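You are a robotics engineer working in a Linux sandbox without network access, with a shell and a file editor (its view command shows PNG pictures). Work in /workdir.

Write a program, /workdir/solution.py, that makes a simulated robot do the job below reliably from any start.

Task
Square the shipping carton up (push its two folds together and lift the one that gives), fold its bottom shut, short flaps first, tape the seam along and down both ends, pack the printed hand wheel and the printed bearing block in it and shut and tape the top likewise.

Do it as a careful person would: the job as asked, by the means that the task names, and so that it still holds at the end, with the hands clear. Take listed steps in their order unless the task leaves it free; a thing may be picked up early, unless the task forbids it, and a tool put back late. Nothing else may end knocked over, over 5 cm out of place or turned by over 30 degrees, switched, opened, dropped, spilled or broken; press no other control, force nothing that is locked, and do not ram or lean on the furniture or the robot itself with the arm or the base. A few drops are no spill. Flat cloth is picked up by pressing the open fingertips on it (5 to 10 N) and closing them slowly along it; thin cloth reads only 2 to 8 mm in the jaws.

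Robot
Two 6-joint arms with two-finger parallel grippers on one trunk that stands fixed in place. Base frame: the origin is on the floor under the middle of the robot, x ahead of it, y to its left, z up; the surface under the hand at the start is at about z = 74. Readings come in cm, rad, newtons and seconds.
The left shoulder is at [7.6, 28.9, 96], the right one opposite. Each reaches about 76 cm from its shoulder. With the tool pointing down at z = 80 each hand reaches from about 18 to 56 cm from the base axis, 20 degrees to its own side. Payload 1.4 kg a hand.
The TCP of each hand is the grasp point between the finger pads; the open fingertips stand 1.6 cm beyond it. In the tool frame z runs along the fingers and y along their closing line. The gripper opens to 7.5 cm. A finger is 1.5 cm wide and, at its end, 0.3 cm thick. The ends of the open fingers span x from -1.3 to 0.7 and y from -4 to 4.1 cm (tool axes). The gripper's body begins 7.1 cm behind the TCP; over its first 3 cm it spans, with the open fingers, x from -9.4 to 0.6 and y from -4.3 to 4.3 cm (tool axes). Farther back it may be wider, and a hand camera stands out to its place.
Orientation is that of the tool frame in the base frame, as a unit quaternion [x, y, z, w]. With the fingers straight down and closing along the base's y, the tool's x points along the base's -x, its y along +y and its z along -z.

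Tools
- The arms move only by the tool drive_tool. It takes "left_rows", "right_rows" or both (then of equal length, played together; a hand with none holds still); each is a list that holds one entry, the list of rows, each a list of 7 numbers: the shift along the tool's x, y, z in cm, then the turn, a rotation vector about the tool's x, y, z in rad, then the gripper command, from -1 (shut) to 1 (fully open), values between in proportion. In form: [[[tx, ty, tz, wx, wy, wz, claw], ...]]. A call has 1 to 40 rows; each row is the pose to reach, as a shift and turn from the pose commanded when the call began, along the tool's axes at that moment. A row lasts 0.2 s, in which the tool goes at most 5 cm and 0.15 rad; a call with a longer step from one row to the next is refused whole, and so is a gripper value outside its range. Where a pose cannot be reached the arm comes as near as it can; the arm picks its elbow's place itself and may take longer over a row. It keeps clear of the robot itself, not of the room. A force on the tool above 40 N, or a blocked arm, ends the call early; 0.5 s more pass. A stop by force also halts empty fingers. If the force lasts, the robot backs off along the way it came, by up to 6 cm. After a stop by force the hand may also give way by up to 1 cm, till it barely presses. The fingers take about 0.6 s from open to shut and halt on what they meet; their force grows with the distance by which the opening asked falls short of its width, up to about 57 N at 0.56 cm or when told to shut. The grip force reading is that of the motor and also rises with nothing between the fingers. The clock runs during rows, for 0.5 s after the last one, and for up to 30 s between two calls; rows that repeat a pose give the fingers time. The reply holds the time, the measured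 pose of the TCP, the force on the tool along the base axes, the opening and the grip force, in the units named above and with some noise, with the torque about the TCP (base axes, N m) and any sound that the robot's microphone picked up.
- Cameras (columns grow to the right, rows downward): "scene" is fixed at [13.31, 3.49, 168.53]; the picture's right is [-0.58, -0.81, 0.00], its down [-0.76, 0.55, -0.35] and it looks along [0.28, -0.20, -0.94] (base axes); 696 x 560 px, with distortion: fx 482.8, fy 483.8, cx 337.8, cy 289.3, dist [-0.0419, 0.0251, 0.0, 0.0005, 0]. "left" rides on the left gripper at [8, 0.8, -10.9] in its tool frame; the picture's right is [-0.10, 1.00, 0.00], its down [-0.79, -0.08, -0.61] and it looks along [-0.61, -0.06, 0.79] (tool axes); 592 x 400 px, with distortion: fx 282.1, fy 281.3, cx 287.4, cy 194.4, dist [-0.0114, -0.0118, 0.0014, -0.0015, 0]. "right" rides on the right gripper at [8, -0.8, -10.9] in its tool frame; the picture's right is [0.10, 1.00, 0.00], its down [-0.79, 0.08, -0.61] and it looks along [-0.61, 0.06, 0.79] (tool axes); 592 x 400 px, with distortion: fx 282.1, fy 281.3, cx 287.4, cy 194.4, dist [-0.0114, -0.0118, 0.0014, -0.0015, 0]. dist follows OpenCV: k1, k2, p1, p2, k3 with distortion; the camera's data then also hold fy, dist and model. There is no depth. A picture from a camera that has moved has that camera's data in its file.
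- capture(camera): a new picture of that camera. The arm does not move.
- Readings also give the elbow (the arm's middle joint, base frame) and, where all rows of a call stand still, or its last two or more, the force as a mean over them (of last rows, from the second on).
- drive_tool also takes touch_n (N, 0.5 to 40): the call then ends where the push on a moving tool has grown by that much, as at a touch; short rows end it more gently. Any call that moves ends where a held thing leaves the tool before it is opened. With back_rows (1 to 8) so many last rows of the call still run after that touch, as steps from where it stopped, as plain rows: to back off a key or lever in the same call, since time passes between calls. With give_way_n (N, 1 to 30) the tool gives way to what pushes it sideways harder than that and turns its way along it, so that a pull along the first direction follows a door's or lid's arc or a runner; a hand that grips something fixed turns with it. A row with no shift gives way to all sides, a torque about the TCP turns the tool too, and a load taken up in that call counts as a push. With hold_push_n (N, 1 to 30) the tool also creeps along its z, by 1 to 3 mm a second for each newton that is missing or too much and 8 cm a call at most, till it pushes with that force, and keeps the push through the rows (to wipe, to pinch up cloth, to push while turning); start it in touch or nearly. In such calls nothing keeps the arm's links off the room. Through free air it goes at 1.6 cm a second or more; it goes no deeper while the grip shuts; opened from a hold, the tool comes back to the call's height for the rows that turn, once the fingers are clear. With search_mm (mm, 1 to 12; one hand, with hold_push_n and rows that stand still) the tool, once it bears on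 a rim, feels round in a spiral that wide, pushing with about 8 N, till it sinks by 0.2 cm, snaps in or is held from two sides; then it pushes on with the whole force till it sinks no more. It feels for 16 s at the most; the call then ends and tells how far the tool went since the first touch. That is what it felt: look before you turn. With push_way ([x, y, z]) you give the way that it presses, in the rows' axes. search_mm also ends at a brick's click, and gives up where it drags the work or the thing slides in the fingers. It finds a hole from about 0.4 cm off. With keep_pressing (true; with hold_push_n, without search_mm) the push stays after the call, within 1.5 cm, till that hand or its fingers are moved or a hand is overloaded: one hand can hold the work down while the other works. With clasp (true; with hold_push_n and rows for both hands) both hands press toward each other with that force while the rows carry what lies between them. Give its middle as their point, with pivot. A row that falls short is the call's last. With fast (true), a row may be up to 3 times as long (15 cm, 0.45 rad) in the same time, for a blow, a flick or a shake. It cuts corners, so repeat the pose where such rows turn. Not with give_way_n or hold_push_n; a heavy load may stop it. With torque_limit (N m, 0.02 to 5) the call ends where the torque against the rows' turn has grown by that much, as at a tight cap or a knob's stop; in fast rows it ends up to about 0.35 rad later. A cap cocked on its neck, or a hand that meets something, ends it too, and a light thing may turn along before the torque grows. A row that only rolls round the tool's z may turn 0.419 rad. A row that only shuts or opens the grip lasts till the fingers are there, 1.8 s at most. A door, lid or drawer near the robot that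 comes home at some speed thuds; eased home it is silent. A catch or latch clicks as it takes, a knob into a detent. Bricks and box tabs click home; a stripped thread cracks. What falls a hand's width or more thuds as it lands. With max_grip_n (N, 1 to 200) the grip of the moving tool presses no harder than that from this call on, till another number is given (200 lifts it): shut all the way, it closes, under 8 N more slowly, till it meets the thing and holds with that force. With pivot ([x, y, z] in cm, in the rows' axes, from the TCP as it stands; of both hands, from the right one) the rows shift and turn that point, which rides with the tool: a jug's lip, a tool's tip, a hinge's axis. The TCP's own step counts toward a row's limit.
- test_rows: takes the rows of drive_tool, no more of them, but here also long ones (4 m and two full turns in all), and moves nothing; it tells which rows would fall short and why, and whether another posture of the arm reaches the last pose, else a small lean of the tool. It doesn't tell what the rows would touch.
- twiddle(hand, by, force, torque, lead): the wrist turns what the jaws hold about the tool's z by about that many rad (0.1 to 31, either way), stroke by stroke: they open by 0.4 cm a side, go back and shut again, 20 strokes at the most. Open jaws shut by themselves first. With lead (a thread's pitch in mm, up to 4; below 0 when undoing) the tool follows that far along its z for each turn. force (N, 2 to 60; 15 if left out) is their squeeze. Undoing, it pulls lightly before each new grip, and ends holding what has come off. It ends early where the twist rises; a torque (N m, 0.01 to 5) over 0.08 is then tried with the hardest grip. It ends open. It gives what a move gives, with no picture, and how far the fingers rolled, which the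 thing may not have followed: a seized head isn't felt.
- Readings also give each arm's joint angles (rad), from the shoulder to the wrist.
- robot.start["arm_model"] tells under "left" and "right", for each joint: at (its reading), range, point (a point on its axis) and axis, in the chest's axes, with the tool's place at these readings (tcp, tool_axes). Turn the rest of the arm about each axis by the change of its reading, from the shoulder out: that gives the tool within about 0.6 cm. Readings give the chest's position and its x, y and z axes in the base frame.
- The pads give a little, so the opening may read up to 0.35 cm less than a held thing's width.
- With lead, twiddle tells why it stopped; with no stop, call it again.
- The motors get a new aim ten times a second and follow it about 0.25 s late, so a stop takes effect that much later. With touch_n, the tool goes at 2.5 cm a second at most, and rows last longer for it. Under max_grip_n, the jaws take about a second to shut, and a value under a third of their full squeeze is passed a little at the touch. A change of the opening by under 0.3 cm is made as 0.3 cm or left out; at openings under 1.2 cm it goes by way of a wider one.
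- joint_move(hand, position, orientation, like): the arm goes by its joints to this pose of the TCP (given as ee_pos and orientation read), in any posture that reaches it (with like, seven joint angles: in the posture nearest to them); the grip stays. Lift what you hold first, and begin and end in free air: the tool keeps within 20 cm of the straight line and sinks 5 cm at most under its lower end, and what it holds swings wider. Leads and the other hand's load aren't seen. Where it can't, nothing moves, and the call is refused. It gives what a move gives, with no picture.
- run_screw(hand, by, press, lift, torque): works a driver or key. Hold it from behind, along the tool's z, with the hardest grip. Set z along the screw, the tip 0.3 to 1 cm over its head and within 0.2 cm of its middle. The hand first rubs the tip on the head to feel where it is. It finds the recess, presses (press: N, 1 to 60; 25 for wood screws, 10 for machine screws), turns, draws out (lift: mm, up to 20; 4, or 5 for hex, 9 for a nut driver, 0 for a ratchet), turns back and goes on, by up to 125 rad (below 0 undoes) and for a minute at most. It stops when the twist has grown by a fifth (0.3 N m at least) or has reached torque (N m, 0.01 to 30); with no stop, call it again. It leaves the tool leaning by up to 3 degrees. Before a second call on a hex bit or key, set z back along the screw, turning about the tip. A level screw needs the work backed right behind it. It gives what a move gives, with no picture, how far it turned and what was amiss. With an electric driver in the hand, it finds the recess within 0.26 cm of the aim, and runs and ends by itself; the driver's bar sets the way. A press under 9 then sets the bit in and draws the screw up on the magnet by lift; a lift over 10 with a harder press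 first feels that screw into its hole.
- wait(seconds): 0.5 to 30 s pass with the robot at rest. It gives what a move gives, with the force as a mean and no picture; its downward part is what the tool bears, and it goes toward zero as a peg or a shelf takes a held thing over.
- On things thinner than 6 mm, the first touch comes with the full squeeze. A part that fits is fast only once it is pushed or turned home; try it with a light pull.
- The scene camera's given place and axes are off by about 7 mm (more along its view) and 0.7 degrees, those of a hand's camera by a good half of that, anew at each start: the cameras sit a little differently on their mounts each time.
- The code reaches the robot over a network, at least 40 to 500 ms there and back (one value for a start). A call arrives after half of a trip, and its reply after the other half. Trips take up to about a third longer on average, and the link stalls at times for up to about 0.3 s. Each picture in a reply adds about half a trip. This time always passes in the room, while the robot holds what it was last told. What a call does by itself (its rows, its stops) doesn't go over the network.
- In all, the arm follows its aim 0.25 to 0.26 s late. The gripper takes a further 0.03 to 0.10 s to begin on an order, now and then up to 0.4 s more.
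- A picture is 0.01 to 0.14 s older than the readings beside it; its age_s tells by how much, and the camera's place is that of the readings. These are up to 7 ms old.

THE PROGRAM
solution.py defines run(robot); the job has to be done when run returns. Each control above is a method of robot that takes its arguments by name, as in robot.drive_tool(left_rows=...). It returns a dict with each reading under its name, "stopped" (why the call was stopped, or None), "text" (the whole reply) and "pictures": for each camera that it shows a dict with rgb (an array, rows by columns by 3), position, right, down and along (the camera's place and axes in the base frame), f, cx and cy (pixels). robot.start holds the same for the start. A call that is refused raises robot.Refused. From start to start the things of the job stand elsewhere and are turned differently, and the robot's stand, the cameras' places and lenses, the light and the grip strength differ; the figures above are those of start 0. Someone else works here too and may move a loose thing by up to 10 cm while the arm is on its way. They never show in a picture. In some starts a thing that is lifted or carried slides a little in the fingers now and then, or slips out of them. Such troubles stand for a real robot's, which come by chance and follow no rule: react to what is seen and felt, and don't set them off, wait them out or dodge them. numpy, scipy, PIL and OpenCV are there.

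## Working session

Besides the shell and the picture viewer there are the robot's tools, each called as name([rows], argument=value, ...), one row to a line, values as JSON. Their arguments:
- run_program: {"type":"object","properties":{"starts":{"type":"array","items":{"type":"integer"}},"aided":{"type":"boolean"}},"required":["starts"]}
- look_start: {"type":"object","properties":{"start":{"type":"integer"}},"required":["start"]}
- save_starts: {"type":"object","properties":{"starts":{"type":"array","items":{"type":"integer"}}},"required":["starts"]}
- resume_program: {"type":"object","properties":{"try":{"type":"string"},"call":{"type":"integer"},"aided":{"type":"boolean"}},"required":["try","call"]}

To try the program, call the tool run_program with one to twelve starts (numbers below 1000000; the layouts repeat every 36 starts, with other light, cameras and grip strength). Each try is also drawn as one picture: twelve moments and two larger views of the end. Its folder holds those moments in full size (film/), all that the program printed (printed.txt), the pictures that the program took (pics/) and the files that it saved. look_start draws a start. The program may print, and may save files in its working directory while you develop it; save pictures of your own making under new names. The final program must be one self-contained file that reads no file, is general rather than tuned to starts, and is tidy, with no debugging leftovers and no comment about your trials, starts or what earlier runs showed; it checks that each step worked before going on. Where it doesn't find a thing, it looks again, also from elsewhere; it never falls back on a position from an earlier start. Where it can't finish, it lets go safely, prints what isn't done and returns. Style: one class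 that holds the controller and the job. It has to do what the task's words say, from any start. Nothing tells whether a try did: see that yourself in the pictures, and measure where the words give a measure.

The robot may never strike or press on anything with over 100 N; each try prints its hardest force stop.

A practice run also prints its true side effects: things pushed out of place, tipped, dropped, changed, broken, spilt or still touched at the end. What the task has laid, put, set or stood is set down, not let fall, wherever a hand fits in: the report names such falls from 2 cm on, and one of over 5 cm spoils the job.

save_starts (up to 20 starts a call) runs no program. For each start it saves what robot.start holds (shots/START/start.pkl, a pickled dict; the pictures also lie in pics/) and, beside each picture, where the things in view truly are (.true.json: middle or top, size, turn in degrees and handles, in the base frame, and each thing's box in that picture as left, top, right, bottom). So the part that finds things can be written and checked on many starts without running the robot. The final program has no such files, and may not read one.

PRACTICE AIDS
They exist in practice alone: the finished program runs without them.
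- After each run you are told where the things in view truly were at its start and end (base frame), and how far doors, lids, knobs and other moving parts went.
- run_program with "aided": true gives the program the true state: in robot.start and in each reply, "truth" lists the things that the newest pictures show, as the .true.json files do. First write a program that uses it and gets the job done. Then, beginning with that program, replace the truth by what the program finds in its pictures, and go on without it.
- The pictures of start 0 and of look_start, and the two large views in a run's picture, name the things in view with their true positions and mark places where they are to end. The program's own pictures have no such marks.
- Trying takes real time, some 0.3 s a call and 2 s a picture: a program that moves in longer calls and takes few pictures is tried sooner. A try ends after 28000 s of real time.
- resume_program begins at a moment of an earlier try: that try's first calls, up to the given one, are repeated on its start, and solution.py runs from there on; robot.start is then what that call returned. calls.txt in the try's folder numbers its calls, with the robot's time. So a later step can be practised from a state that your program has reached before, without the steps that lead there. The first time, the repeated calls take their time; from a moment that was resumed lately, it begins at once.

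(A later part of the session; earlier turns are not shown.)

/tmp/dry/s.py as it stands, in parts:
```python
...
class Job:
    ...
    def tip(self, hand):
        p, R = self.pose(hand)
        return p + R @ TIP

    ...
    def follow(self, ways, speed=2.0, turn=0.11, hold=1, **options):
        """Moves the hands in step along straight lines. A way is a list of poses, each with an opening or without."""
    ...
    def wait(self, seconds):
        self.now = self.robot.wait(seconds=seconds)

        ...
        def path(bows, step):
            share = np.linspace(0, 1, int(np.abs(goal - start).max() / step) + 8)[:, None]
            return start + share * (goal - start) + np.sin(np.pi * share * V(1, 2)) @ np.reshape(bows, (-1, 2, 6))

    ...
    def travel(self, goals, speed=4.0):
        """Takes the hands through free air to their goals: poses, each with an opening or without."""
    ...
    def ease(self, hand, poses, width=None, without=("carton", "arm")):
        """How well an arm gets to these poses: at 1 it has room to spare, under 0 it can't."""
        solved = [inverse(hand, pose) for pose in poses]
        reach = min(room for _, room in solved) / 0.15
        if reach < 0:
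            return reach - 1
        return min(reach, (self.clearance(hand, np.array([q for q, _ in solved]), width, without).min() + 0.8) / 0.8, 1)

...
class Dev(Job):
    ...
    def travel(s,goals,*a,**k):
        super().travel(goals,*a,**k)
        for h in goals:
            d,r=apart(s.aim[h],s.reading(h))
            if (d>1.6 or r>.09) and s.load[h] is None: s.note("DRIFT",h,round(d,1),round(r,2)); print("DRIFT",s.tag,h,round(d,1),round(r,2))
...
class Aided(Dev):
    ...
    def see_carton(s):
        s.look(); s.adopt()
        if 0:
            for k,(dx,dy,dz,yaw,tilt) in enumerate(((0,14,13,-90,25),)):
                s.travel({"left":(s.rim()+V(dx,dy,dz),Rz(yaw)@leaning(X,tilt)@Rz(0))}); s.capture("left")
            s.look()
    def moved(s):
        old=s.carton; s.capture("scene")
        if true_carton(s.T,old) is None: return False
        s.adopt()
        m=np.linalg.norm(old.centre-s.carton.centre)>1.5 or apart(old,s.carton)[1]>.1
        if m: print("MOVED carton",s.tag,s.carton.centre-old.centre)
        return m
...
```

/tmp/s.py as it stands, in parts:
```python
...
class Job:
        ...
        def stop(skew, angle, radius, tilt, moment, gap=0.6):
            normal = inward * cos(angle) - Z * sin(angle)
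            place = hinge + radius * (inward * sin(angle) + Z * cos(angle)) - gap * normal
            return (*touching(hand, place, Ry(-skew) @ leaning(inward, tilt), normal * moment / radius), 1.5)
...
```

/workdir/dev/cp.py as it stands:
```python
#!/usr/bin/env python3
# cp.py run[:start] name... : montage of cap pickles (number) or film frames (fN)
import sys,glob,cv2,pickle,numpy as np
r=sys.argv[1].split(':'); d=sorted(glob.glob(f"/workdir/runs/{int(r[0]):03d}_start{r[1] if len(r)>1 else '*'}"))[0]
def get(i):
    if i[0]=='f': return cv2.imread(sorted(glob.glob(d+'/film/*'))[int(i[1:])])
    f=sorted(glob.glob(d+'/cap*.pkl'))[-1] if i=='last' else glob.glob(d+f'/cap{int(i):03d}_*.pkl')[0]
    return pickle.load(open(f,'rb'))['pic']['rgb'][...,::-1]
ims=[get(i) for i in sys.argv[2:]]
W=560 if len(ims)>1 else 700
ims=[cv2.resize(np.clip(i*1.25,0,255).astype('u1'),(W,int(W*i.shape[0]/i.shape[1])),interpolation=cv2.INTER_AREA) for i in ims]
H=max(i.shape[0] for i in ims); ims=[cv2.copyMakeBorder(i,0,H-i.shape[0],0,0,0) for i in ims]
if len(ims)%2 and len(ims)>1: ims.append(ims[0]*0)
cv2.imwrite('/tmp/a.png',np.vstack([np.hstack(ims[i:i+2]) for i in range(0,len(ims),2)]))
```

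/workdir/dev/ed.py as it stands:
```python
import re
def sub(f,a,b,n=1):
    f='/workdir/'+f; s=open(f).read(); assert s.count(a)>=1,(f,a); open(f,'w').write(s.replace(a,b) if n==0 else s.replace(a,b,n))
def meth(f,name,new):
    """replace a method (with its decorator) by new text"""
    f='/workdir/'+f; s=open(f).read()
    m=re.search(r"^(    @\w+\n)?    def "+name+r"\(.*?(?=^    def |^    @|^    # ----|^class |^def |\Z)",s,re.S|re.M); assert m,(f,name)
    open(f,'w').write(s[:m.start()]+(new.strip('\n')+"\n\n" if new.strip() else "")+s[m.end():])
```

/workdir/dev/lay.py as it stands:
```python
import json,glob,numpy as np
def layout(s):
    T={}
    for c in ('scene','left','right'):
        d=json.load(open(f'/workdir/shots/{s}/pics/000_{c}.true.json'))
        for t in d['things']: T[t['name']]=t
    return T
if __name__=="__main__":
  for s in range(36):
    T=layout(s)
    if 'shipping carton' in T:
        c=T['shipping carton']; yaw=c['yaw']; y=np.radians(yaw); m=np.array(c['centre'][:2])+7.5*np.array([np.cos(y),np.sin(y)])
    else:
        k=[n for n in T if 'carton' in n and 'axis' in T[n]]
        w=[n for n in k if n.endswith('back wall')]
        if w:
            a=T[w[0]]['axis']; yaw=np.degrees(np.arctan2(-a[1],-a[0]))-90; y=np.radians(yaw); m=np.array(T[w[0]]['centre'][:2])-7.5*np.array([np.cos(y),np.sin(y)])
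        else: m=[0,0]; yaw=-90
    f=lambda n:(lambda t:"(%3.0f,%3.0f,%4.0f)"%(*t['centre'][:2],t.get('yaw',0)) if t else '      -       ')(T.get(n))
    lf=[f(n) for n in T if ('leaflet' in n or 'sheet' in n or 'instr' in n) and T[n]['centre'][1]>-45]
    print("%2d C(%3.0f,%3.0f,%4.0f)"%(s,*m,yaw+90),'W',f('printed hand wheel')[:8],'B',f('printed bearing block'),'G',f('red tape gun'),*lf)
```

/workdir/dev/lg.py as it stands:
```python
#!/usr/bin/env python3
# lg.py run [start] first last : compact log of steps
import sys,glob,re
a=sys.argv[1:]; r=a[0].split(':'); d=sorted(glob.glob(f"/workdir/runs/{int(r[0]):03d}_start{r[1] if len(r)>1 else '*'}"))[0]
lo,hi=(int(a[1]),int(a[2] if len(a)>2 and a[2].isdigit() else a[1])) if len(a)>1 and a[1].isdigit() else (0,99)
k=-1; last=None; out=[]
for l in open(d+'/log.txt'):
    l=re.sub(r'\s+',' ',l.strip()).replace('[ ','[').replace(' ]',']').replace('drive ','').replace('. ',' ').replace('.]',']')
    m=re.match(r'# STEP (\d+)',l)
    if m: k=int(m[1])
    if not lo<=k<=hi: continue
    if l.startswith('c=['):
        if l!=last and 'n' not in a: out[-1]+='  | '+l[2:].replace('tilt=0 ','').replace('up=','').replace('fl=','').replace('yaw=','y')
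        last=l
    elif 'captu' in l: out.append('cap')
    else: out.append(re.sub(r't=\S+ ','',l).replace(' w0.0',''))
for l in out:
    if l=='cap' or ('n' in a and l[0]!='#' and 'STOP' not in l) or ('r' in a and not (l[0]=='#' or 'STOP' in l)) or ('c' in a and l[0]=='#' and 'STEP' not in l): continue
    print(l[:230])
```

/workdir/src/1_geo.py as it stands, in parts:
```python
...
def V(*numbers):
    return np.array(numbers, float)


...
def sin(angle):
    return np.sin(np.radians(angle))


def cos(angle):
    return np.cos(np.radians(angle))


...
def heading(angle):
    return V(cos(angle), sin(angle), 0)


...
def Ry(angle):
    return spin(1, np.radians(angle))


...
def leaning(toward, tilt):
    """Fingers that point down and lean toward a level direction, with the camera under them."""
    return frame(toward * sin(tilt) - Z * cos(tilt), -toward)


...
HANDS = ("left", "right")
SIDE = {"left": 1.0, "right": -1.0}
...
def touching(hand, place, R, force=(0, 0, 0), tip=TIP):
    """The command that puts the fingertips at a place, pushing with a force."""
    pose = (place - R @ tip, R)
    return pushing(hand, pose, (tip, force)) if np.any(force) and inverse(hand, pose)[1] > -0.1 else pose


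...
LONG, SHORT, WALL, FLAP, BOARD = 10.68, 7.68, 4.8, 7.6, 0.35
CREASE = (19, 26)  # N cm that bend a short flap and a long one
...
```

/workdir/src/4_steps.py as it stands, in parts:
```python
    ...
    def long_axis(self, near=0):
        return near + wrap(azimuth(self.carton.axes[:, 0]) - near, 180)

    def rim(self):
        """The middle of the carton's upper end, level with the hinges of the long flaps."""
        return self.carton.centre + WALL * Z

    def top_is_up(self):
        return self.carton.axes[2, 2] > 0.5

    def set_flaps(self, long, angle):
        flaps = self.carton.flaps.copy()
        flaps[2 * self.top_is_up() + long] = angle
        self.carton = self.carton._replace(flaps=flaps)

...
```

resume_program(try="081_start7", call=146, aided=true)

```text
start 7: the program ran to its end; ended at 460 s after 23 calls; force stops 0; side effects: none; picture: runs/084_start7/film.png
truly, at the start (base frame, cm): printed hand wheel middle [23.9, 12.1, 75.5], turned 75.0 degrees; shipping carton inside top [46.7, -5.4, 81.8], turned -179.0 degrees; printed bearing block middle [48.1, 9.4, 75.7], turned -25.0 degrees; red tape gun middle [41.6, -49.1, 76.9], turned 10.0 degrees; stepper driver middle [36.5, -64.0, 75.1], turned 82.0 degrees; stepper driver middle [43.9, -64.0, 75.1], turned -5.0 degrees; stepper driver middle [32.7, -69.5, 75.1], turned -90.0 degrees; stepper driver middle [40.2, -69.5, 75.1], turned -98.0 degrees; stepper driver middle [47.7, -69.5, 75.1], turned 100.0 degrees; fan mount middle [29.2, -86.0, 74.7], turned -90.0 degrees; shipping carton back top flap middle [32.0, -18.6, 75.1], turned to 0.0 degrees (shut 90.0, open 0.0); control unit middle [43.2, -86.0, 78.6], turned -90.0 degrees; shipping carton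 right top flap middle [29.0, -18.3, 74.4], turned to -0.0 degrees (shut 90.0, open 0.0); shipping carton front top flap middle [47.0, -18.2, 74.2], turned to 0.0 degrees (shut 90.0, open 0.0); shipping carton left top flap middle [50.0, -17.8, 74.8], turned to 0.0 degrees (shut 90.0, open 0.0)
truly, at the end (base frame, cm): shipping carton middle [36.3, -16.5, 86.4], turned -29.0 degrees; printed hand wheel middle [29.2, 16.6, 75.5], turned 69.0 degrees; shipping carton inside top [40.0, -9.8, 90.6], turned -29.0 degrees; printed bearing block middle [55.2, 15.4, 75.7], turned -16.0 degrees; shipping carton front bottom flap middle [37.7, -13.8, 93.5], turned to 53.3 degrees (shut 90.0, open 0.0); shipping carton right bottom flap middle [46.4, -13.2, 90.6], turned to 92.9 degrees (shut 90.0, open 0.0); shipping carton left bottom flap middle [34.2, -6.8, 90.5], turned to 94.9 degrees (shut 90.0, open 0.0); shipping carton back bottom flap middle [44.2, -3.5, 95.0], turned to 1.4 degrees (shut 90.0, open 0.0); shipping carton right wall middle [49.6, -15.2, 86.4], turned to 87.4 degrees (shut 90.0, open 0.0); shipping carton left wall middle [30.9, -4.8, 86.4], turned to 87.4 degrees (shut 90.0, open 0.0); shipping carton back wall middle [44.3, -3.4, 86.4], turned to 92.6 degrees (shut 90.0, open 0.0); shipping carton front top flap middle [36.4, -16.2, 77.8], turned to 5.0 degrees (shut 90.0, open 0.0); shipping carton right top flap middle [49.6, -15.2, 78.1], turned to 0.2 degrees (shut 90.0, open 0.0); shipping carton left top flap middle [30.9, -4.7, 78.1], turned to -1.3 degrees (shut 90.0, open 0.0); shipping carton back top flap middle [44.3, -3.3, 77.8], turned to -1.2 degrees (shut 90.0, open 0.0); carton leaflet middle [71.6, -20.0, 87.3], turned -90.0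 degrees
truly, parts that move: shipping carton back top flap turns from 90 (shut) to 0 (open) degrees: 0 at the start, -3.2 to 3.1 on the way, -1.2 at the end; shipping carton right top flap turns from 90 (shut) to 0 (open) degrees: -0 at the start, -0 to 0.2 on the way, 0.2 at the end; shipping carton front top flap turns from 90 (shut) to 0 (open) degrees: 0 at the start, 0 to 15.2 on the way, 5 at the end; shipping carton left top flap turns from 90 (shut) to 0 (open) degrees: 0 at the start, -1.3 to 0 on the way, -1.3 at the end; shipping carton front bottom flap turns from 90 (shut) to 0 (open) degrees: 0.9 at the start, 0.9 to 90.4 on the way, 53.3 at the end; shipping carton left bottom flap turns from 90 (shut) to 0 (open) degrees: 95 at the start, 94.9 to 95 on the way, 94.9 at the end; shipping carton left wall turns from 90 (shut) to 0 (open) degrees: 87.9 at the start, 87.4 to 87.9 on the way, 87.4 at the end; shipping carton right bottom flap turns from 90 (shut) to 0 (open) degrees: 92.9 at the start, 92.9 to 92.9 on the way, 92.9 at the end
DONE 8 169 t 460 real 74
```

```bash
cd /workdir && python3 dev/lg.py 84 8 8 | cut -c1-170; python3 dev/cp.py 84 f3 f4 f5 f6
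```

```text
# STEP 8 fold long
[147] l24 [47.6 3.4 91.2] F[-4.5 0.8 -1.1] w1.55 r24 [36 -19.5 98.1] F[-0.7 1.1 -0.9] w1.49  | [42 -8 86.4] -t y152 sh=88 95 1 93 -1|-1 1 0 1
# SEEN c=[42 -8 86.4] up=-t yaw=152 tilsh=88 fl=95 1 93 -1|-1 1 0 1 WANT c=[42 -8 86.6] up=-t yaw=152 tilsh=88 fl=90 0|0 0
[149] l5 [46 0.3 91.3] F[2.9 -0.2 1.2] w1.55 r5 [37.8 -16 98.3] F[-2.2 -1.5 -1.6] w1.49  | [42.1 -8.2 86.4] -t y155 sh=87 95 1 93 1|-1 1 0 1
[150] l5 [45.8 0.1 91.4] F[5.1 5.1 1.6] w1.55 r5 [38.9 -13.7 97.2] F[-5.6 -7.3 1.5] w1.45  | [42.4 -7.6 86.5] -t y156 tilt=1 sh=87 95 20 93 5|-1 1 0 2
[151] l5 [46 0.4 91.3] F[0.8 3.2 1.1] w1.55 r5 [39.1 -13.1 96.5] F[0.6 -2.1 -0.2] w1.49  | [42.3 -7.4 86.4] -t y155 sh=87 95 28 93 6|-1 1 0 3
[152] l5 [46.7 1.4 91.3] F[3.1 -0.5 0] w1.55 r5 [37.6 -16.5 97.8] F[1.8 0.6 0.8] w1.49  | [42.3 -7.6 86.4] -t y155 sh=87 95 16 93 2|-1 1 0 1
[153] l5 [47 2.1 93.8] F[-1.9 0.6 -0.2] w1.55 r5 [36.6 -18.1 95.5] F[1.3 -1 1.5] w1.49
[154] l5 [47.1 2.2 98.2] F[6.3 -1.8 1.4] w1.55 r5 [36.7 -18 91.1] F[-0.3 -0.4 0.3] w1.49
[155] l5 [45.1 -1.3 98.4] F[6.1 0.6 1.5] w1.55 r5 [38 -16 91.5] F[-1.8 -3.2 0.5] w1.49  | [42.5 -8 87.1] -t y153 tilt=6 sh=87 95 16 93 6|-1 0 0 1
[156] l5 [44.4 -2.4 95.9] F[-2 9.1 1.2] w1.55 r5 [37.2 -16.9 90.5] F[-3.8 -5.6 -1.5] w1.45  | [42 -9 87.6] -t y153 tilt=10 sh=87 95 16 93 3|-1 0 0 1
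[157] l5 [45 -1.8 97.6] F[2.9 -0.3 0.2] w1.55 r5 [37.3 -16.8 90.9] F[1.5 -0.4 -0.2] w1.49  | [41.2 -8.2 87.3] -t y152 tilt=8 sh=87 95 16 93 2|-1 2 0 1
[158] l5 [47.1 2.1 98.3] F[-7.4 2 -3.2] w1.55 r5 [36.7 -18 91.1] F[4.3 0.7 -1.2] w1.49  | [41.6 -7.4 86.4] -t y151 sh=87 95 16 93 2|-1 1 0 1
[159] l5 [46.3 0.7 98.3] F[-6 3 -2.1] w1.55 r5 [37.4 -16.7 95.5] F[0.3 0.3 -1.7] w1.49
[160] l5 [45.4 -1 97.9] F[4.8 -0.2 0.3] w1.55 r5 [38.3 -14.9 97.9] F[-1.4 -2.2 1.3] w1.49  | [41.1 -8.3 86.4] -t y151 sh=87 95 18 93 2|-1 1 0 1
[161] l5 [44.5 -2 95.2] F[-2.1 8.7 -0.9] w1.55 r5 [39.3 -12.9 95.8] F[-1.5 -4.4 5.1] w1.49  | [40.8 -8.9 86.4] -t y152 sh=87 95 58 93 8|-1 5 0 0
[162] l5 [43.4 -2.6 91.9] F[3.5 1.2 3.3] w1.52 r5 [40.1 -11.9 93.1] F[-0.5 -0.8 11.9] w1.49  | [40 -10.3 86.3] -t y153 tilt=1 sh=87 95 90 93 8|-1 15 0 -3
[163] l1 [43.4 -2.6 91.9] F[0.6 3.2 2.1] w1.55 r1 [40.1 -11.9 93.1] F[-0.2 -0.3 10.7] w1.49
[164] wait t=450.6
[165] l5 [43.9 -3.4 95.3] F[-3.2 2.1 -2.6] w1.55 r5 [39.7 -12.2 95.3] F[-0.7 -0.2 -1] w1.49  | [40 -10.3 86.9] -t y153 tilt=5 sh=87 95 78 93 1|-1 8 0 -1
[166] l5 [45.9 -0.1 98.3] F[-7 1.5 -2.6] w1.55 r5 [37.9 -15.9 98] F[1.2 0.8 -1.5] w1.49  | [40.3 -10 86.4] -t y151 sh=87 95 53 93 1|-1 5 0 -1
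[167] l1 [46.3 0.7 98.8] F[-4.5 1.1 -1.5] w1.55 r1 [37.4 -16.7 98.5] F[1.6 0.6 -0.3] w1.49
[168] l18 [46.5 19.1 85.9] F[1.5 0.3 -0.4] w1.55
# SEEN c=[40.3 -10 86.4] up=-t yaw=151 tilsh=87 fl=95 53 93 1|-1 5 0 -1 WANT c=[42 -8 86.6] up=-t yaw=152 tilsh=88 fl=90 53|0 0
```

View /tmp/a.png

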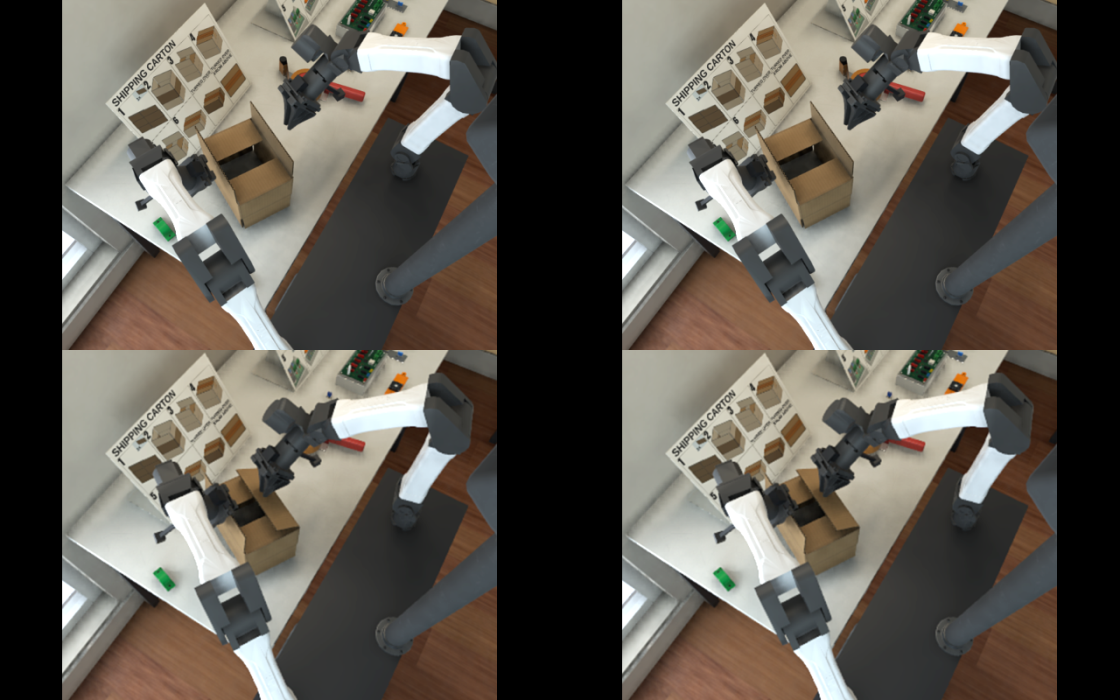

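```bash
cd /workdir && cat > /tmp/e.py <<'EOF'
import sys; sys.path.insert(0,'/workdir/dev')
from ed import *
meth('src/4_steps.py','fold_way','''
    def fold_way(self, hand, long, fresh=True):
        """Ease, and poses in and out, for one hand to fold the flap on its side. Fresh creases are broken in turn,
        the right one first, while the other hand backs the carton or holds it down."""
        inward = -SIDE[hand] * heading(self.long_axis(0) + 90 if long else self.long_axis(90))
        hinge = self.rim() - inward * SHORT if long else self.rim() - inward * LONG - 0.4 * Z

        def on_flap(angle, radius, share, gap=0.6):
            normal = inward * cos(angle) - Z * sin(angle)
            tilt = 52 if long else np.interp(angle, (25, 75, 145), (50, 35, 23))
            return (hinge + radius * (inward * sin(angle) + Z * cos(angle)) - gap * normal, tilt,
                    normal * share * CREASE[long] / radius)

        def backing(angle, radius, share, gap=0.6):
            force = inward * cos(angle) * share * CREASE[long] / radius
            if long and hand == "right":
                return hinge + 5.5 * inward + 0.6 * Z, 52, 0.8 * force - 13 * Z
            return hinge + (3 if long else -1.3) * Z - gap * inward, 50, force
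        crack = [(0, 6.1, 0, 2.5), (0, 6.1, 0, 0.8), (15, 6.2, 1), (30, 6.4, 1.2), (45, 6.3, 1.2), (60, 5.8, 1.2),
                 (75, 5.4, 1.2), (90, 5, 1.2)]
        if long:
            stops = [(90, 4.8, 1.2)]
            back = [(75, 4.8, 0.6), (60, 5, 0.3), (40, 5.3, 0), (20, 5.5, 0, 3)]
        else:
            last = 128 if self.top_is_up() else 145
            crack += [(65, 5.3, 0.2), (35, 5.8, 0, 2.5), (0, 6.1, 0, 2.5)]
            stops = [(10, 5.8, 0, 1), (45, 5.6, 0), (75, 5, 0.6), (90, 4.5, 1.05), (105, 4.2, 1.15), (120, 4, 1.15), (last, 4, 1.25)]
            back = [(last - 10, 4, 0.4), (105, 4.3, 0.2), (90, 4.5, 0), (60, 5, 0), (30, 5.5, 0, 3)]
        turns = [(on_flap, backing), (backing, on_flap)][hand == "left"] if fresh else []
        way_in = [(turns[0] if fresh else on_flap)(0, 5.8, 0, 4)] + [push(*stop) for push in turns for stop in crack]
        options = []
        for skew in range(0, 41, 8):
            ways = [[(*touching(hand, place, Ry(-skew) @ leaning(inward, tilt), force), 1.5) for place, tilt, force in way]
                    for way in (way_in + [on_flap(*stop) for stop in stops], [on_flap(*stop) for stop in back])]
            options.append((self.ease(hand, ways[0] + ways[1], 1.5) - skew / 200, *ways))
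        return max(options, key=lambda option: option[0])
''')
EOF
python3 /tmp/e.py; python3 dev/build.py run=81 start=7 first=8 last=8 chunk=5
```

```text
resume 081_start7 call 146
```

resume_program(try="081_start7", call=146, aided=true)

```text
start 7: the program ran to its end; ended at 451 s after 17 calls; force stops 0; side effects: none; picture: runs/085_start7/film.png
truly, at the start (base frame, cm): printed hand wheel middle [23.9, 12.1, 75.5], turned 75.0 degrees; shipping carton inside top [46.7, -5.4, 81.8], turned -179.0 degrees; printed bearing block middle [48.1, 9.4, 75.7], turned -25.0 degrees; red tape gun middle [41.6, -49.1, 76.9], turned 10.0 degrees; stepper driver middle [36.5, -64.0, 75.1], turned 82.0 degrees; stepper driver middle [43.9, -64.0, 75.1], turned -5.0 degrees; stepper driver middle [32.7, -69.5, 75.1], turned -90.0 degrees; stepper driver middle [40.2, -69.5, 75.1], turned -98.0 degrees; stepper driver middle [47.7, -69.5, 75.1], turned 100.0 degrees; fan mount middle [29.2, -86.0, 74.7], turned -90.0 degrees; shipping carton back top flap middle [32.0, -18.6, 75.1], turned to 0.0 degrees (shut 90.0, open 0.0); control unit middle [43.2, -86.0, 78.6], turned -90.0 degrees; shipping carton right top flap middle [29.0, -18.3, 74.4], turned to -0.0 degrees (shut 90.0, open 0.0); shipping carton front top flap middle [47.0, -18.2, 74.2], turned to 0.0 degrees (shut 90.0, open 0.0); shipping carton left top flap middle [50.0, -17.8, 74.8], turned to 0.0 degrees (shut 90.0, open 0.0)
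truly, at the end (base frame, cm): shipping carton middle [38.7, -11.5, 86.4], turned -29.0 degrees; printed hand wheel middle [29.2, 16.6, 75.5], turned 69.0 degrees; shipping carton inside top [42.5, -4.8, 90.6], turned -29.0 degrees; printed bearing block middle [55.2, 15.4, 75.7], turned -16.0 degrees; shipping carton front bottom flap middle [38.8, -11.3, 95.0], turned to 2.4 degrees (shut 90.0, open 0.0); shipping carton right bottom flap middle [48.8, -8.2, 90.6], turned to 92.9 degrees (shut 90.0, open 0.0); shipping carton left bottom flap middle [36.7, -1.7, 90.5], turned to 94.9 degrees (shut 90.0, open 0.0); shipping carton back wall middle [46.9, 1.6, 86.4], turned to 92.6 degrees (shut 90.0, open 0.0); shipping carton back bottom flap middle [45.3, -1.1, 93.5], turned to 53.3 degrees (shut 90.0, open 0.0); shipping carton back top flap middle [46.8, 1.5, 77.8], turned to 1.7 degrees (shut 90.0, open 0.0); shipping carton right wall middle [52.1, -10.2, 86.4], turned to 87.4 degrees (shut 90.0, open 0.0); shipping carton front top flap middle [38.7, -11.4, 77.8], turned to 0.5 degrees (shut 90.0, open 0.0); shipping carton left wall middle [33.5, 0.3, 86.4], turned to 87.4 degrees (shut 90.0, open 0.0); shipping carton left top flap middle [33.4, 0.4, 78.2], turned to -1.3 degrees (shut 90.0, open 0.0); shipping carton right top flap middle [52.1, -10.2, 78.2], turned to 0.2 degrees (shut 90.0, open 0.0); carton leaflet middle [71.6, -20.0, 87.3], turned -90.0 degrees
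truly, parts that move: shipping carton back top flap turns from 90 (shut) to 0 (open) degrees: 0 at the start, -0.4 to 3.3 on the way, 1.7 at the end; shipping carton right top flap turns from 90 (shut) to 0 (open) degrees: -0 at the start, -0 to 0.2 on the way, 0.2 at the end; shipping carton front top flap turns from 90 (shut) to 0 (open) degrees: 0 at the start, 0 to 3.8 on the way, 0.5 at the end; shipping carton left top flap turns from 90 (shut) to 0 (open) degrees: 0 at the start, -1.3 to 0 on the way, -1.3 at the end; shipping carton front bottom flap turns from 90 (shut) to 0 (open) degrees: 0.9 at the start, 0.9 to 15.1 on the way, 2.4 at the end; shipping carton left bottom flap turns from 90 (shut) to 0 (open) degrees: 95 at the start, 94.9 to 95 on the way, 94.9 at the end; shipping carton left wall turns from 90 (shut) to 0 (open) degrees: 87.9 at the start, 87.4 to 87.9 on the way, 87.4 at the end; shipping carton right bottom flap turns from 90 (shut) to 0 (open) degrees: 92.9 at the start, 92.9 to 92.9 on the way, 92.9 at the end
DONE 8 163 t 451 real 65
```

```bash
cd /workdir && python3 dev/lg.py 85 8 8 | cut -c1-170
```

```text
# STEP 8 fold long
[147] l24 [47.7 3.4 95.5] F[0.2 -0.4 -0.1] w1.55 r24 [36 -19.6 98] F[2.3 0.5 0.4] w1.49  | [42 -8 86.4] -t y152 sh=88 95 1 93 -1|-1 1 0 1
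# SEEN c=[42 -8 86.4] up=-t yaw=152 tilsh=88 fl=95 1 93 -1|-1 1 0 1 WANT c=[42 -8 86.6] up=-t yaw=152 tilsh=88 fl=90 0|0 0
[149] l5 [46 0.2 95.7] F[-0.7 0.4 0.8] w1.55 r5 [37.9 -15.8 98.7] F[2.6 -1.2 0.7] w1.49
[150] l5 [46.2 0.2 95.6] F[2.7 5.9 0.9] w1.55 r5 [38.8 -13.4 97] F[-7.1 -7.3 0.9] w1.49  | [42.3 -7.1 86.6] -t y152 tilt=2 sh=87 95 15 93 7|-1 1 0 3
[151] l5 [46.8 1 95.3] F[10 3.8 2] w1.55 r5 [38.2 -13.2 93.2] F[-3.5 -6.5 0] w1.49  | [42.8 -6 86.4] -t y150 sh=87 95 5 93 7|-1 1 0 2
[152] l5 [47.2 1.5 95.1] F[5.9 2.6 1.1] w1.55 r5 [38.2 -12.7 91.2] F[-2.1 -3 1.9] w1.49  | [43.1 -5.5 86.5] -t y150 sh=87 95 3 93 5|-1 0 0 1
[153] l5 [47 1.7 98.4] F[7.1 -0.2 1.5] w1.55 r5 [37.6 -13.3 89.9] F[-0.3 -0.6 4.5] w1.49  | [42.9 -5.6 86.4] -t y151 sh=87 95 7 93 4|-1 0 0 2
[154] l5 [45.5 -0.8 98.5] F[1.4 5.6 0.9] w1.55 r5 [37.5 -13.2 89.9] F[-0.7 -5 3.3] w1.49  | [42.5 -6.1 86.4] -t y152 sh=87 95 12 93 22|-1 2 0 1
[155] l5 [44 -3.5 96.2] F[-1.7 6.9 1.5] w1.52 r5 [37.5 -13.3 89.9] F[-3.8 -3.9 2.4] w1.45  | [42.4 -6.1 86.4] -t y152 sh=88 95 12 93 62|-1 2 0 1
[156] l5 [43.6 -4 93.6] F[2.8 4 16.9] w1.52 r5 [37.3 -13.5 89.8] F[0.5 -2.8 4.1] w1.45  | [42.3 -6.2 86.4] -t y153 sh=88 95 12 93 90|-1 4 0 -0
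[157] l4 [43.7 -4 93.6] F[-0.9 4.9 16.6] w1.52 r4 [37.7 -13.6 90.4] F[-2.7 -2.9 -0.6] w1.49  | [42.4 -6.2 86.4] -t y152 sh=88 95 9 93 90|-1 4 0 -0
[158] wait t=441.5  | [42.3 -6.2 86.4] -t y152 sh=88 95 8 93 90|-1 3 0 -0
[159] l5 [44 -3.5 95.4] F[3.6 -0.4 2.4] w1.55 r5 [39.2 -12.7 94.6] F[-0.5 -1 -2] w1.49  | [42.8 -4.8 86.4] -t y151 sh=87 95 2 93 77|-1 0 0 3
[160] l5 [45.9 -0.1 98.3] F[-5.1 1.7 -2] w1.55 r5 [37.8 -15.8 98] F[0.6 1.1 -0.7] w1.49  | [42.8 -5 86.4] -t y151 sh=87 95 2 93 53|-1 0 0 2
[161] l1 [46.3 0.8 98.8] F[-7.1 2.5 -2.4] w1.55 r1 [37.4 -16.7 98.4] F[1.3 0.5 -0.3] w1.49
[162] l18 [46.5 19.1 86.1] F[-3.8 1 0.2] w1.55
# SEEN c=[42.8 -5 86.4] up=-t yaw=151 tilsh=87 fl=95 2 93 53|-1 0 0 2 WANT c=[42 -8 86.6] up=-t yaw=152 tilsh=88 fl=90 53|0 0
```

```bash
cd /workdir && cat > /tmp/e.py <<'EOF'
import sys; sys.path.insert(0,'/workdir/dev')
from ed import *
meth('src/4_steps.py','fold_way','''
    def inward(self, hand, long):
        """The way in which the flap on a hand's side folds."""
        return -SIDE[hand] * heading(self.long_axis(0) + 90 if long else self.long_axis(90))

    def fold_way(self, hand, long, fresh=True):
        """Ease, and stops in and out, for one hand to fold the flap on its side. Fresh creases are broken in turn,
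        the right one first, while the other hand backs the carton or holds it down."""
        inward = self.inward(hand, long)
        hinge = self.rim() - inward * SHORT if long else self.rim() - inward * LONG - 0.4 * Z

        def on_flap(angle, radius, share, gap=0.3):
            normal = inward * cos(angle) - Z * sin(angle)
            tilt = 52 if long else np.interp(angle, (25, 75, 145), (50, 35, 23))
            return (hinge + radius * (inward * sin(angle) + Z * cos(angle)) - gap * normal, tilt,
                    normal * share * CREASE[long] / radius)

        def backing(angle, radius, share, gap=0.3):
            force = inward * cos(angle) * share * CREASE[long] / radius
            if long and hand == "right":
                return hinge + 5.3 * inward + 0.6 * Z, 52, 0.8 * force - 13 * Z
            return hinge + (2.5 if long else -1.3) * Z - gap * inward, 50, force
        crack = [(0, 5.8, 0, 2.5), (0, 5.8, 0, 0.8), (14, 5.8, 1), (28, 5.9, 1.3), (42, 5.8, 1.3), (57, 5.6, 1.2),
                 (73, 5.3, 1.2), (90, 5, 1.2)]
        if long:
            stops = [(90, 4.8, 1.2)]
            back = [(75, 4.8, 0.6), (60, 5, 0.3), (40, 5.3, 0), (20, 5.5, 0, 3)]
        else:
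            last = 128 if self.top_is_up() else 145
            crack += [(65, 5.3, 0.2), (35, 5.8, 0, 2.5), (0, 5.8, 0, 2.5)]
            stops = [(10, 5.8, 0, 1), (45, 5.6, 0), (75, 5, 0.6), (90, 4.5, 1.05), (105, 4.2, 1.15), (120, 4, 1.15), (last, 4, 1.25)]
            back = [(last - 10, 4, 0.4), (105, 4.3, 0.2), (90, 4.5, 0), (60, 5, 0), (30, 5.5, 0, 3)]
        turns = [(on_flap, backing), (backing, on_flap)][hand == "left"] if fresh else []
        way_in = [(turns[0] if fresh else on_flap)(0, 5.8, 0, 4)] + [push(*stop) for push in turns for stop in crack]
        options = []
        for skew in range(0, 41, 8):
            ways = [[(*touching(hand, place, Ry(-skew) @ leaning(inward, tilt), force), 1.5, place) for place, tilt, force in way]
                    for way in (way_in + [on_flap(*stop) for stop in stops], [on_flap(*stop) for stop in back])]
            options.append((self.ease(hand, ways[0] + ways[1], 1.5) - skew / 200, *ways))
        return max(options, key=lambda option: option[0])
''')
meth('src/4_steps.py','fold','''
    def fold(self, long):
        """Both hands fold a pair of flaps in from the sides, and hold them until the creases have set. The soft arms
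        are driven on until the fingertips have got as far inward as they should."""
        ways = {hand: self.fold_way(hand, long, long or self.top_is_up()) for hand in HANDS}
        self.travel({hand: ways[hand][1][0] for hand in HANDS})
        if self.moved():
            return self.fold(long)
        inward, trim = np.array([self.inward(hand, long) for hand in HANDS]), np.zeros(2)
        for stops in zip(*[ways[hand][1][1:] for hand in HANDS]):
            for _ in range(3):
                self.follow({hand: [(stop[0] + more * way, stop[1])] for hand, stop, more, way in zip(HANDS, stops, trim, inward)},
                            speed=1)
                lag = V(*[(stop[3] - self.tip(hand)) @ way for hand, stop, way in zip(HANDS, stops, inward)])
                trim = np.clip(trim + 0.8 * lag, -1, 3)
                if np.abs(lag).max() < 0.6:
                    break
        self.wait(27 if long or self.top_is_up() else 4)
        self.follow({hand: ways[hand][2] for hand in HANDS}, speed=1.2, hold=0)
        self.set_flaps(long, 53 if long else 90)
        self.see_carton()
''')
EOF
python3 /tmp/e.py; python3 dev/build.py run=81 start=7 first=8 last=8
```

```text
resume 081_start7 call 146
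```

resume_program(try="081_start7", call=146, aided=true)

```text
start 7: the program ran to its end; ended at 467 s after 32 calls; force stops 0; side effects: none; picture: runs/086_start7/film.png
truly, at the start (base frame, cm): printed hand wheel middle [23.9, 12.1, 75.5], turned 75.0 degrees; shipping carton inside top [46.7, -5.4, 81.8], turned -179.0 degrees; printed bearing block middle [48.1, 9.4, 75.7], turned -25.0 degrees; red tape gun middle [41.6, -49.1, 76.9], turned 10.0 degrees; stepper driver middle [36.5, -64.0, 75.1], turned 82.0 degrees; stepper driver middle [43.9, -64.0, 75.1], turned -5.0 degrees; stepper driver middle [32.7, -69.5, 75.1], turned -90.0 degrees; stepper driver middle [40.2, -69.5, 75.1], turned -98.0 degrees; stepper driver middle [47.7, -69.5, 75.1], turned 100.0 degrees; fan mount middle [29.2, -86.0, 74.7], turned -90.0 degrees; shipping carton back top flap middle [32.0, -18.6, 75.1], turned to 0.0 degrees (shut 90.0, open 0.0); control unit middle [43.2, -86.0, 78.6], turned -90.0 degrees; shipping carton right top flap middle [29.0, -18.3, 74.4], turned to -0.0 degrees (shut 90.0, open 0.0); shipping carton front top flap middle [47.0, -18.2, 74.2], turned to 0.0 degrees (shut 90.0, open 0.0); shipping carton left top flap middle [50.0, -17.8, 74.8], turned to 0.0 degrees (shut 90.0, open 0.0)
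truly, at the end (base frame, cm): shipping carton middle [34.2, -20.6, 86.3], turned -32.0 degrees; printed hand wheel middle [29.2, 16.6, 75.5], turned 69.0 degrees; shipping carton inside top [38.2, -14.0, 90.6], turned -32.0 degrees; printed bearing block middle [55.2, 15.4, 75.7], turned -16.0 degrees; shipping carton front bottom flap middle [35.7, -18.1, 93.6], turned to 50.7 degrees (shut 90.0, open 0.0); shipping carton right bottom flap middle [44.4, -17.7, 90.6], turned to 92.7 degrees (shut 90.0, open 0.0); shipping carton left bottom flap middle [32.5, -10.7, 90.5], turned to 95.0 degrees (shut 90.0, open 0.0); shipping carton back bottom flap middle [42.7, -7.9, 95.0], turned to 1.3 degrees (shut 90.0, open 0.0); shipping carton back wall middle [42.8, -7.8, 86.4], turned to 92.6 degrees (shut 90.0, open 0.0); shipping carton left wall middle [29.4, -8.6, 86.4], turned to 87.4 degrees (shut 90.0, open 0.0); shipping carton front top flap middle [34.5, -20.1, 77.7], turned to 8.5 degrees (shut 90.0, open 0.0); shipping carton right top flap middle [47.6, -19.8, 78.1], turned to 0.3 degrees (shut 90.0, open 0.0); shipping carton left top flap middle [29.4, -8.5, 78.1], turned to -1.3 degrees (shut 90.0, open 0.0); shipping carton back top flap middle [42.8, -7.7, 77.8], turned to -0.8 degrees (shut 90.0, open 0.0); carton leaflet middle [71.6, -20.0, 87.3], turned -90.0 degrees; red tape gun middle [41.6, -49.1, 76.9], turned 10.0 degrees
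truly, parts that move: shipping carton back top flap turns from 90 (shut) to 0 (open) degrees: 0 at the start, -0.8 to 4.5 on the way, -0.8 at the end; shipping carton right top flap turns from 90 (shut) to 0 (open) degrees: -0 at the start, -0 to 0.3 on the way, 0.3 at the end; shipping carton front top flap turns from 90 (shut) to 0 (open) degrees: 0 at the start, 0 to 18.7 on the way, 8.5 at the end; shipping carton left top flap turns from 90 (shut) to 0 (open) degrees: 0 at the start, -1.3 to 0 on the way, -1.3 at the end; shipping carton front bottom flap turns from 90 (shut) to 0 (open) degrees: 0.9 at the start, 0.9 to 90.5 on the way, 50.7 at the end; shipping carton left bottom flap turns from 90 (shut) to 0 (open) degrees: 95 at the start, 94.9 to 97.4 on the way, 95 at the end; shipping carton left wall turns from 90 (shut) to 0 (open) degrees: 87.9 at the start, 87.4 to 87.9 on the way, 87.4 at the end; shipping carton right bottom flap turns from 90 (shut) to 0 (open) degrees: 92.9 at the start, 92.7 to 92.9 on the way, 92.7 at the end
DONE 8 178 t 467 real 84
```

```bash
cd /workdir && python3 dev/lg.py 86 8 8 | cut -c1-170 | sed 's/ w1\.[0-9]*//g; s/sh=8. 95//'
```

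```text
# STEP 8 fold long
[147] l24 [47.7 3.4 95] F[-4.6 0.8 -1.6] r24 [36 -19.5 98.1] F[0.7 0.4 -0.1]  | [42 -8 86.4] -t y152  1 93 -1|-1 1 0 1
# SEEN c=[42 -8 86.4] up=-t yaw=152 tilsh=88 fl=95 1 93 -1|-1 1 0 1 WANT c=[42 -8 86.6] up=-t yaw=152 tilsh=88 fl=90 0|0 0
[149] l3 [47 2.1 94.9] F[2.9 -0.8 1.5] r3 [36.6 -18.1 98.2] F[0 -1.2 -0.3]
[150] l3 [46.2 0.6 95] F[6.6 -1.5 0.7] r3 [37.4 -16.6 98.1] F[-1.9 -1.2 -1]
[151] l4 [45.8 -0.4 95.3] F[5.2 2.6 1.4] r4 [38.5 -14.6 98.2] F[-3.5 -3.2 0]  | [42 -7.8 86.4] -t y152  11 93 4|-1 1 0 1
[152] l3 [46 -0.1 95.4] F[1.1 6.4 -0.8] r3 [38.8 -13.9 97.4] F[-6.6 -6.2 0.9]  | [42.1 -7.5 86.6] -t y152 tilt=2  14 93 6|-1 1 0 2
[153] l3 [46.3 0.3 95.2] F[0.4 6.9 -0.2] r3 [38.8 -13.1 95.8] F[-4.3 -7.5 3.6]  | [42.5 -6.8 86.4] -t y152  21 93 7|-1 1 0 4
[154] l2 [46.4 0.2 95] F[5.8 6.8 1.1] r2 [39.1 -12.5 95.6] F[-4.4 -9.2 3.6]  | [42.5 -6.7 86.4] -t y152  31 93 7|-1 0 0 4
[155] l2 [46.4 -0 94.8] F[7.8 7.8 1.4] r2 [39.2 -12.3 95.4] F[-7.4 -10.1 0.2]  | [42.5 -6.9 86.4] -t y152  37 93 7|-1 1 0 3
[156] l3 [46.5 -0.1 94.5] F[6.6 8.5 0.6] r3 [39.6 -11.4 94.4] F[-5.4 -10.4 10.9]  | [42.5 -6.8 86.4] -t y152  67 93 7|-1 0 0 4
[157] l2 [45.5 -1.3 94.8] F[-1.8 7.8 -1.6] r2 [40.4 -10.5 94.8] F[-3.7 -5 4]  | [41.7 -8.3 86.5] -t y153 tilt=1  77 93 5|-1 6 0 0
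[158] l2 [45.1 -1.5 95.2] F[-3.1 4.2 -1.6] r2 [40.2 -10.9 95.1] F[2.2 0.2 2.7]  | [41.5 -8.6 86.7] -t y153 tilt=3  76 93 4|-1 6 0 0
[159] l4 [45.5 -0.5 95.2] F[-3.6 1.8 -1.1] r4 [40.4 -10.8 94.3] F[1.1 1.4 5.4]  | [41.7 -8.4 86.5] -t y153 tilt=1  81 93 2|-1 6 0 0
[160] l2 [45.8 0.1 95.3] F[-2.6 0.4 -1.1] r2 [40 -11.6 94.2] F[2.6 1.7 4.6]  | [41.3 -9 86.9] -t y153 tilt=4  85 93 2|-1 6 0 0
[161] l4 [46.2 0.6 95] F[-0.3 0.4 -0.8] r4 [40.3 -11.7 93.2] F[-0.5 0.3 12.2]  | [42.1 -7.6 86.4] -t y152  90 93 1|-1 3 0 2
[162] l5 [47.2 2.3 98.2] F[-4 1.2 -1.5] r5 [39.7 -12.1 92.8] F[-0.4 1.3 17.7]
[163] l3 [46.1 0.7 98.2] F[4.6 -1.1 1.5] r3 [39.7 -12 92.8] F[0.2 -1.3 18.4]
[164] l5 [44.7 -1.6 98.4] F[3.1 1.7 1.6] r5 [40 -11.5 93] F[-0.4 -0.9 14.8]  | [41.3 -9.1 86.3] -t y153 tilt=1  90 93 3|-1 14 0 -1
[165] l2 [44.8 -1.4 98.5] F[3.8 -1.4 0.9] r2 [40 -11.7 93] F[0.3 0.4 15.1]  | [41.3 -9 86.3] -t y153 tilt=1  90 93 3|-1 13 0 -0
[166] l3 [44.3 -1.9 97.9] F[2.2 1.5 1.5] r3 [39.8 -11.8 92.9] F[0.1 -0.5 13.4]  | [41.1 -9.4 86.2] -t y152 tilt=1  90 93 3|-1 16 0 -0
[167] l3 [44 -2.4 96.5] F[4.7 1.9 0.1] r3 [39.8 -11.9 92.8] F[-1.2 -0.8 14.4]  | [41 -9.8 86.2] -t y153 tilt=2  90 93 4|-1 19 0 -0
[168] l2 [43.8 -2.9 96.4] F[5.5 1.7 0.9] r2 [39.9 -11.7 92.9] F[-1 -0.5 15.3]  | [40.8 -10 86.3] -t y152 tilt=3  90 93 5|-1 18 0 -0
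[169] l3 [43.6 -3 94.6] F[1.1 7.3 -0.1] r3 [39.9 -11.8 93] F[-1 -0.5 16.7]  | [40.7 -10.2 86.4] -t y153 tilt=4  90 93 5|-1 17 0 -0
[170] l3 [43.4 -3.7 94.7] F[0.9 7.8 0] r3 [40 -11.8 93.1] F[-0.6 -0.8 17.5]  | [40.5 -10.6 86.6] -t y153 tilt=5  90 93 4|-1 16 0 -0
[171] l2 [42.9 -4.4 94.5] F[3.8 3.3 0.5] r2 [39.7 -12.1 92.8] F[-1.6 -2 16.4]  | [39.7 -11.7 86.2] -t y154 tilt=2 sh=87 96 90 93 3|-1 19 0 -1
[172] l3 [42.7 -4.3 93] F[5.6 3.4 3.4] r3 [39.6 -12.1 92.7] F[-0.4 -1.7 18.6]  | [39.7 -11.7 86.2] -t y154 tilt=2 sh=87 97 90 93 4|-1 19 0 -1
[173] l4 [42.5 -4.1 91.6] F[-3.2 6.8 3.2] r4 [39.6 -12 92.5] F[-0.2 -1.8 17.8]  | [39.7 -11.7 86.2] -t y154 tilt=2 sh=87 97 90 93 10|-1 19 0 -1
[174] l4 [42.5 -4.1 91.5] F[3.9 2.7 5.4] r4 [40 -11.9 92.7] F[-0.8 0.6 10.9]  | [39.7 -11.7 86.2] -t y154 tilt=1 sh=87 97 90 93 10|-1 19 0 -1
[175] wait t=459.2  | [39.7 -11.8 86.2] -t y154 tilt=2 sh=87 97 90 93 10|-1 19 0 -1
[176] l11 [46.4 0.8 98.8] F[-3 0.6 -1.2] r11 [37.4 -16.6 98.4] F[-2.6 1 -1.7]  | [38.5 -14.2 86.4] -t y148  51 93 1|-1 8 0 -1
[177] l18 [46.6 19.1 86.1] F[0.6 -0.8 0.9]
# SEEN c=[38.5 -14.2 86.4] up=-t yaw=148 tilsh=87 fl=95 51 93 1|-1 8 0 -1 WANT c=[42 -8 86.6] up=-t yaw=152 tilsh=88 fl=90 53|0 0
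```

```bash
cd /workdir && cat > /tmp/e.py <<'EOF'
import sys; sys.path.insert(0,'/workdir/dev')
from ed import *
meth('src/4_steps.py','fold_way','''
    def fold_way(self, hand, long, fresh=True):
        """Ease, and stops in and out, for one hand to fold the flap on its side. Fresh creases are broken in turn,
        while the other hand backs the light carton: low on its own flap, where that won't give, or on the wall."""
        inward = self.inward(hand, long)
        hinge = self.rim() - inward * SHORT if long else self.rim() - inward * LONG - 0.4 * Z

        def on_flap(angle, radius, share, gap=0.3):
            normal = inward * cos(angle) - Z * sin(angle)
            tilt = 52 if long else np.interp(angle, (25, 75, 145), (50, 35, 23))
            return (hinge + radius * (inward * sin(angle) + Z * cos(angle)) - gap * normal, tilt,
                    normal * share * CREASE[long] / radius)

        def backing(depth, height, angle, radius, share, gap=0.3):
            return hinge + height * Z + (depth - gap) * inward, 50, inward * cos(angle) * share * CREASE[long] / radius
        clear = (0, 5.8, 0, 2.5)
        half = [clear, (0, 5.8, 0, 0.8), (14, 5.8, 1.1), (28, 5.9, 1.5), (42, 5.8, 1.5)]
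        whole = half + [(57, 5.6, 1.3), (73, 5.3, 1.2), (90, 5, 1.2), (65, 5.3, 0.2), (35, 5.8, 0, 2.5)]
        turns = [("right", half, (0.3, 2.5)), ("left", whole, (0.9, 1.5)), ("right", whole, (0, -1.3))] * fresh
        way_in = [on_flap(*stop) if hand == pusher else backing(*back, *stop)
                  for pusher, stops, back in turns for stop in stops + [clear]] + [on_flap(10, 5.8, 0, 2.5)]
        if long:
            stops = [(45, 5.4, 0), (65, 5, 0.4), (90, 4.7, 1.2)]
            back = [(75, 4.8, 0.6), (60, 5, 0.3), (40, 5.3, 0), (20, 5.5, 0, 3)]
        else:
            last = 128 if self.top_is_up() else 145
            stops = [(45, 5.6, 0), (75, 5, 0.6), (90, 4.5, 1.05), (105, 4.2, 1.15), (120, 4, 1.15), (last, 4, 1.25)]
            back = [(last - 10, 4, 0.4), (105, 4.3, 0.2), (90, 4.5, 0), (60, 5, 0), (30, 5.5, 0, 3)]
        options = []
        for skew in range(0, 41, 8):
            ways = [[(*touching(hand, place, Ry(-skew) @ leaning(inward, tilt), force), 1.5, place, force @ inward)
                     for place, tilt, force in way]
                    for way in (way_in + [on_flap(*stop) for stop in stops], [on_flap(*stop) for stop in back])]
            options.append((self.ease(hand, ways[0] + ways[1], 1.5) - skew / 200, *ways))
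        return max(options, key=lambda option: option[0])
''')
meth('src/4_steps.py','fold','''
    def fold(self, long):
        """Both hands fold a pair of flaps in from the sides, and hold them until the creases have set. Where they push
        against each other, the soft arms are driven on until the fingertips have got as far as they should."""
        ways = {hand: self.fold_way(hand, long, long or self.top_is_up()) for hand in HANDS}
        self.travel({hand: ways[hand][1][0] for hand in HANDS})
        if self.moved():
            return self.fold(long)
        inward, trim, way = np.array([self.inward(hand, long) for hand in HANDS]), np.zeros(2), []
        for stops in zip(*[ways[hand][1][1:] for hand in HANDS]):
            steered = stops[0][4] > 2.5
            for _ in range(3 if steered else 1):
                way.append([(stop[0] + more * along, stop[1]) for stop, more, along in zip(stops, trim, inward)])
                if not steered:
                    trim = 0.4 * trim
                    break
                self.follow(dict(zip(HANDS, zip(*way))), speed=1)
                way, lag = [], V(*[(stop[3] - self.tip(hand)) @ along for hand, stop, along in zip(HANDS, stops, inward)])
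                trim = np.clip(trim + 0.8 * lag, -1, 3)
                if lag.sum() < 1:
                    break
        self.follow(dict(zip(HANDS, zip(*way))), speed=1)
        self.wait(27 if long or self.top_is_up() else 4)
        self.follow({hand: ways[hand][2] for hand in HANDS}, speed=1.2, hold=0)
        self.set_flaps(long, 53 if long else 90)
        self.see_carton()
''')
EOF
python3 /tmp/e.py; python3 dev/build.py run=81 start=7 first=8 last=8
```

```text
resume 081_start7 call 146
```

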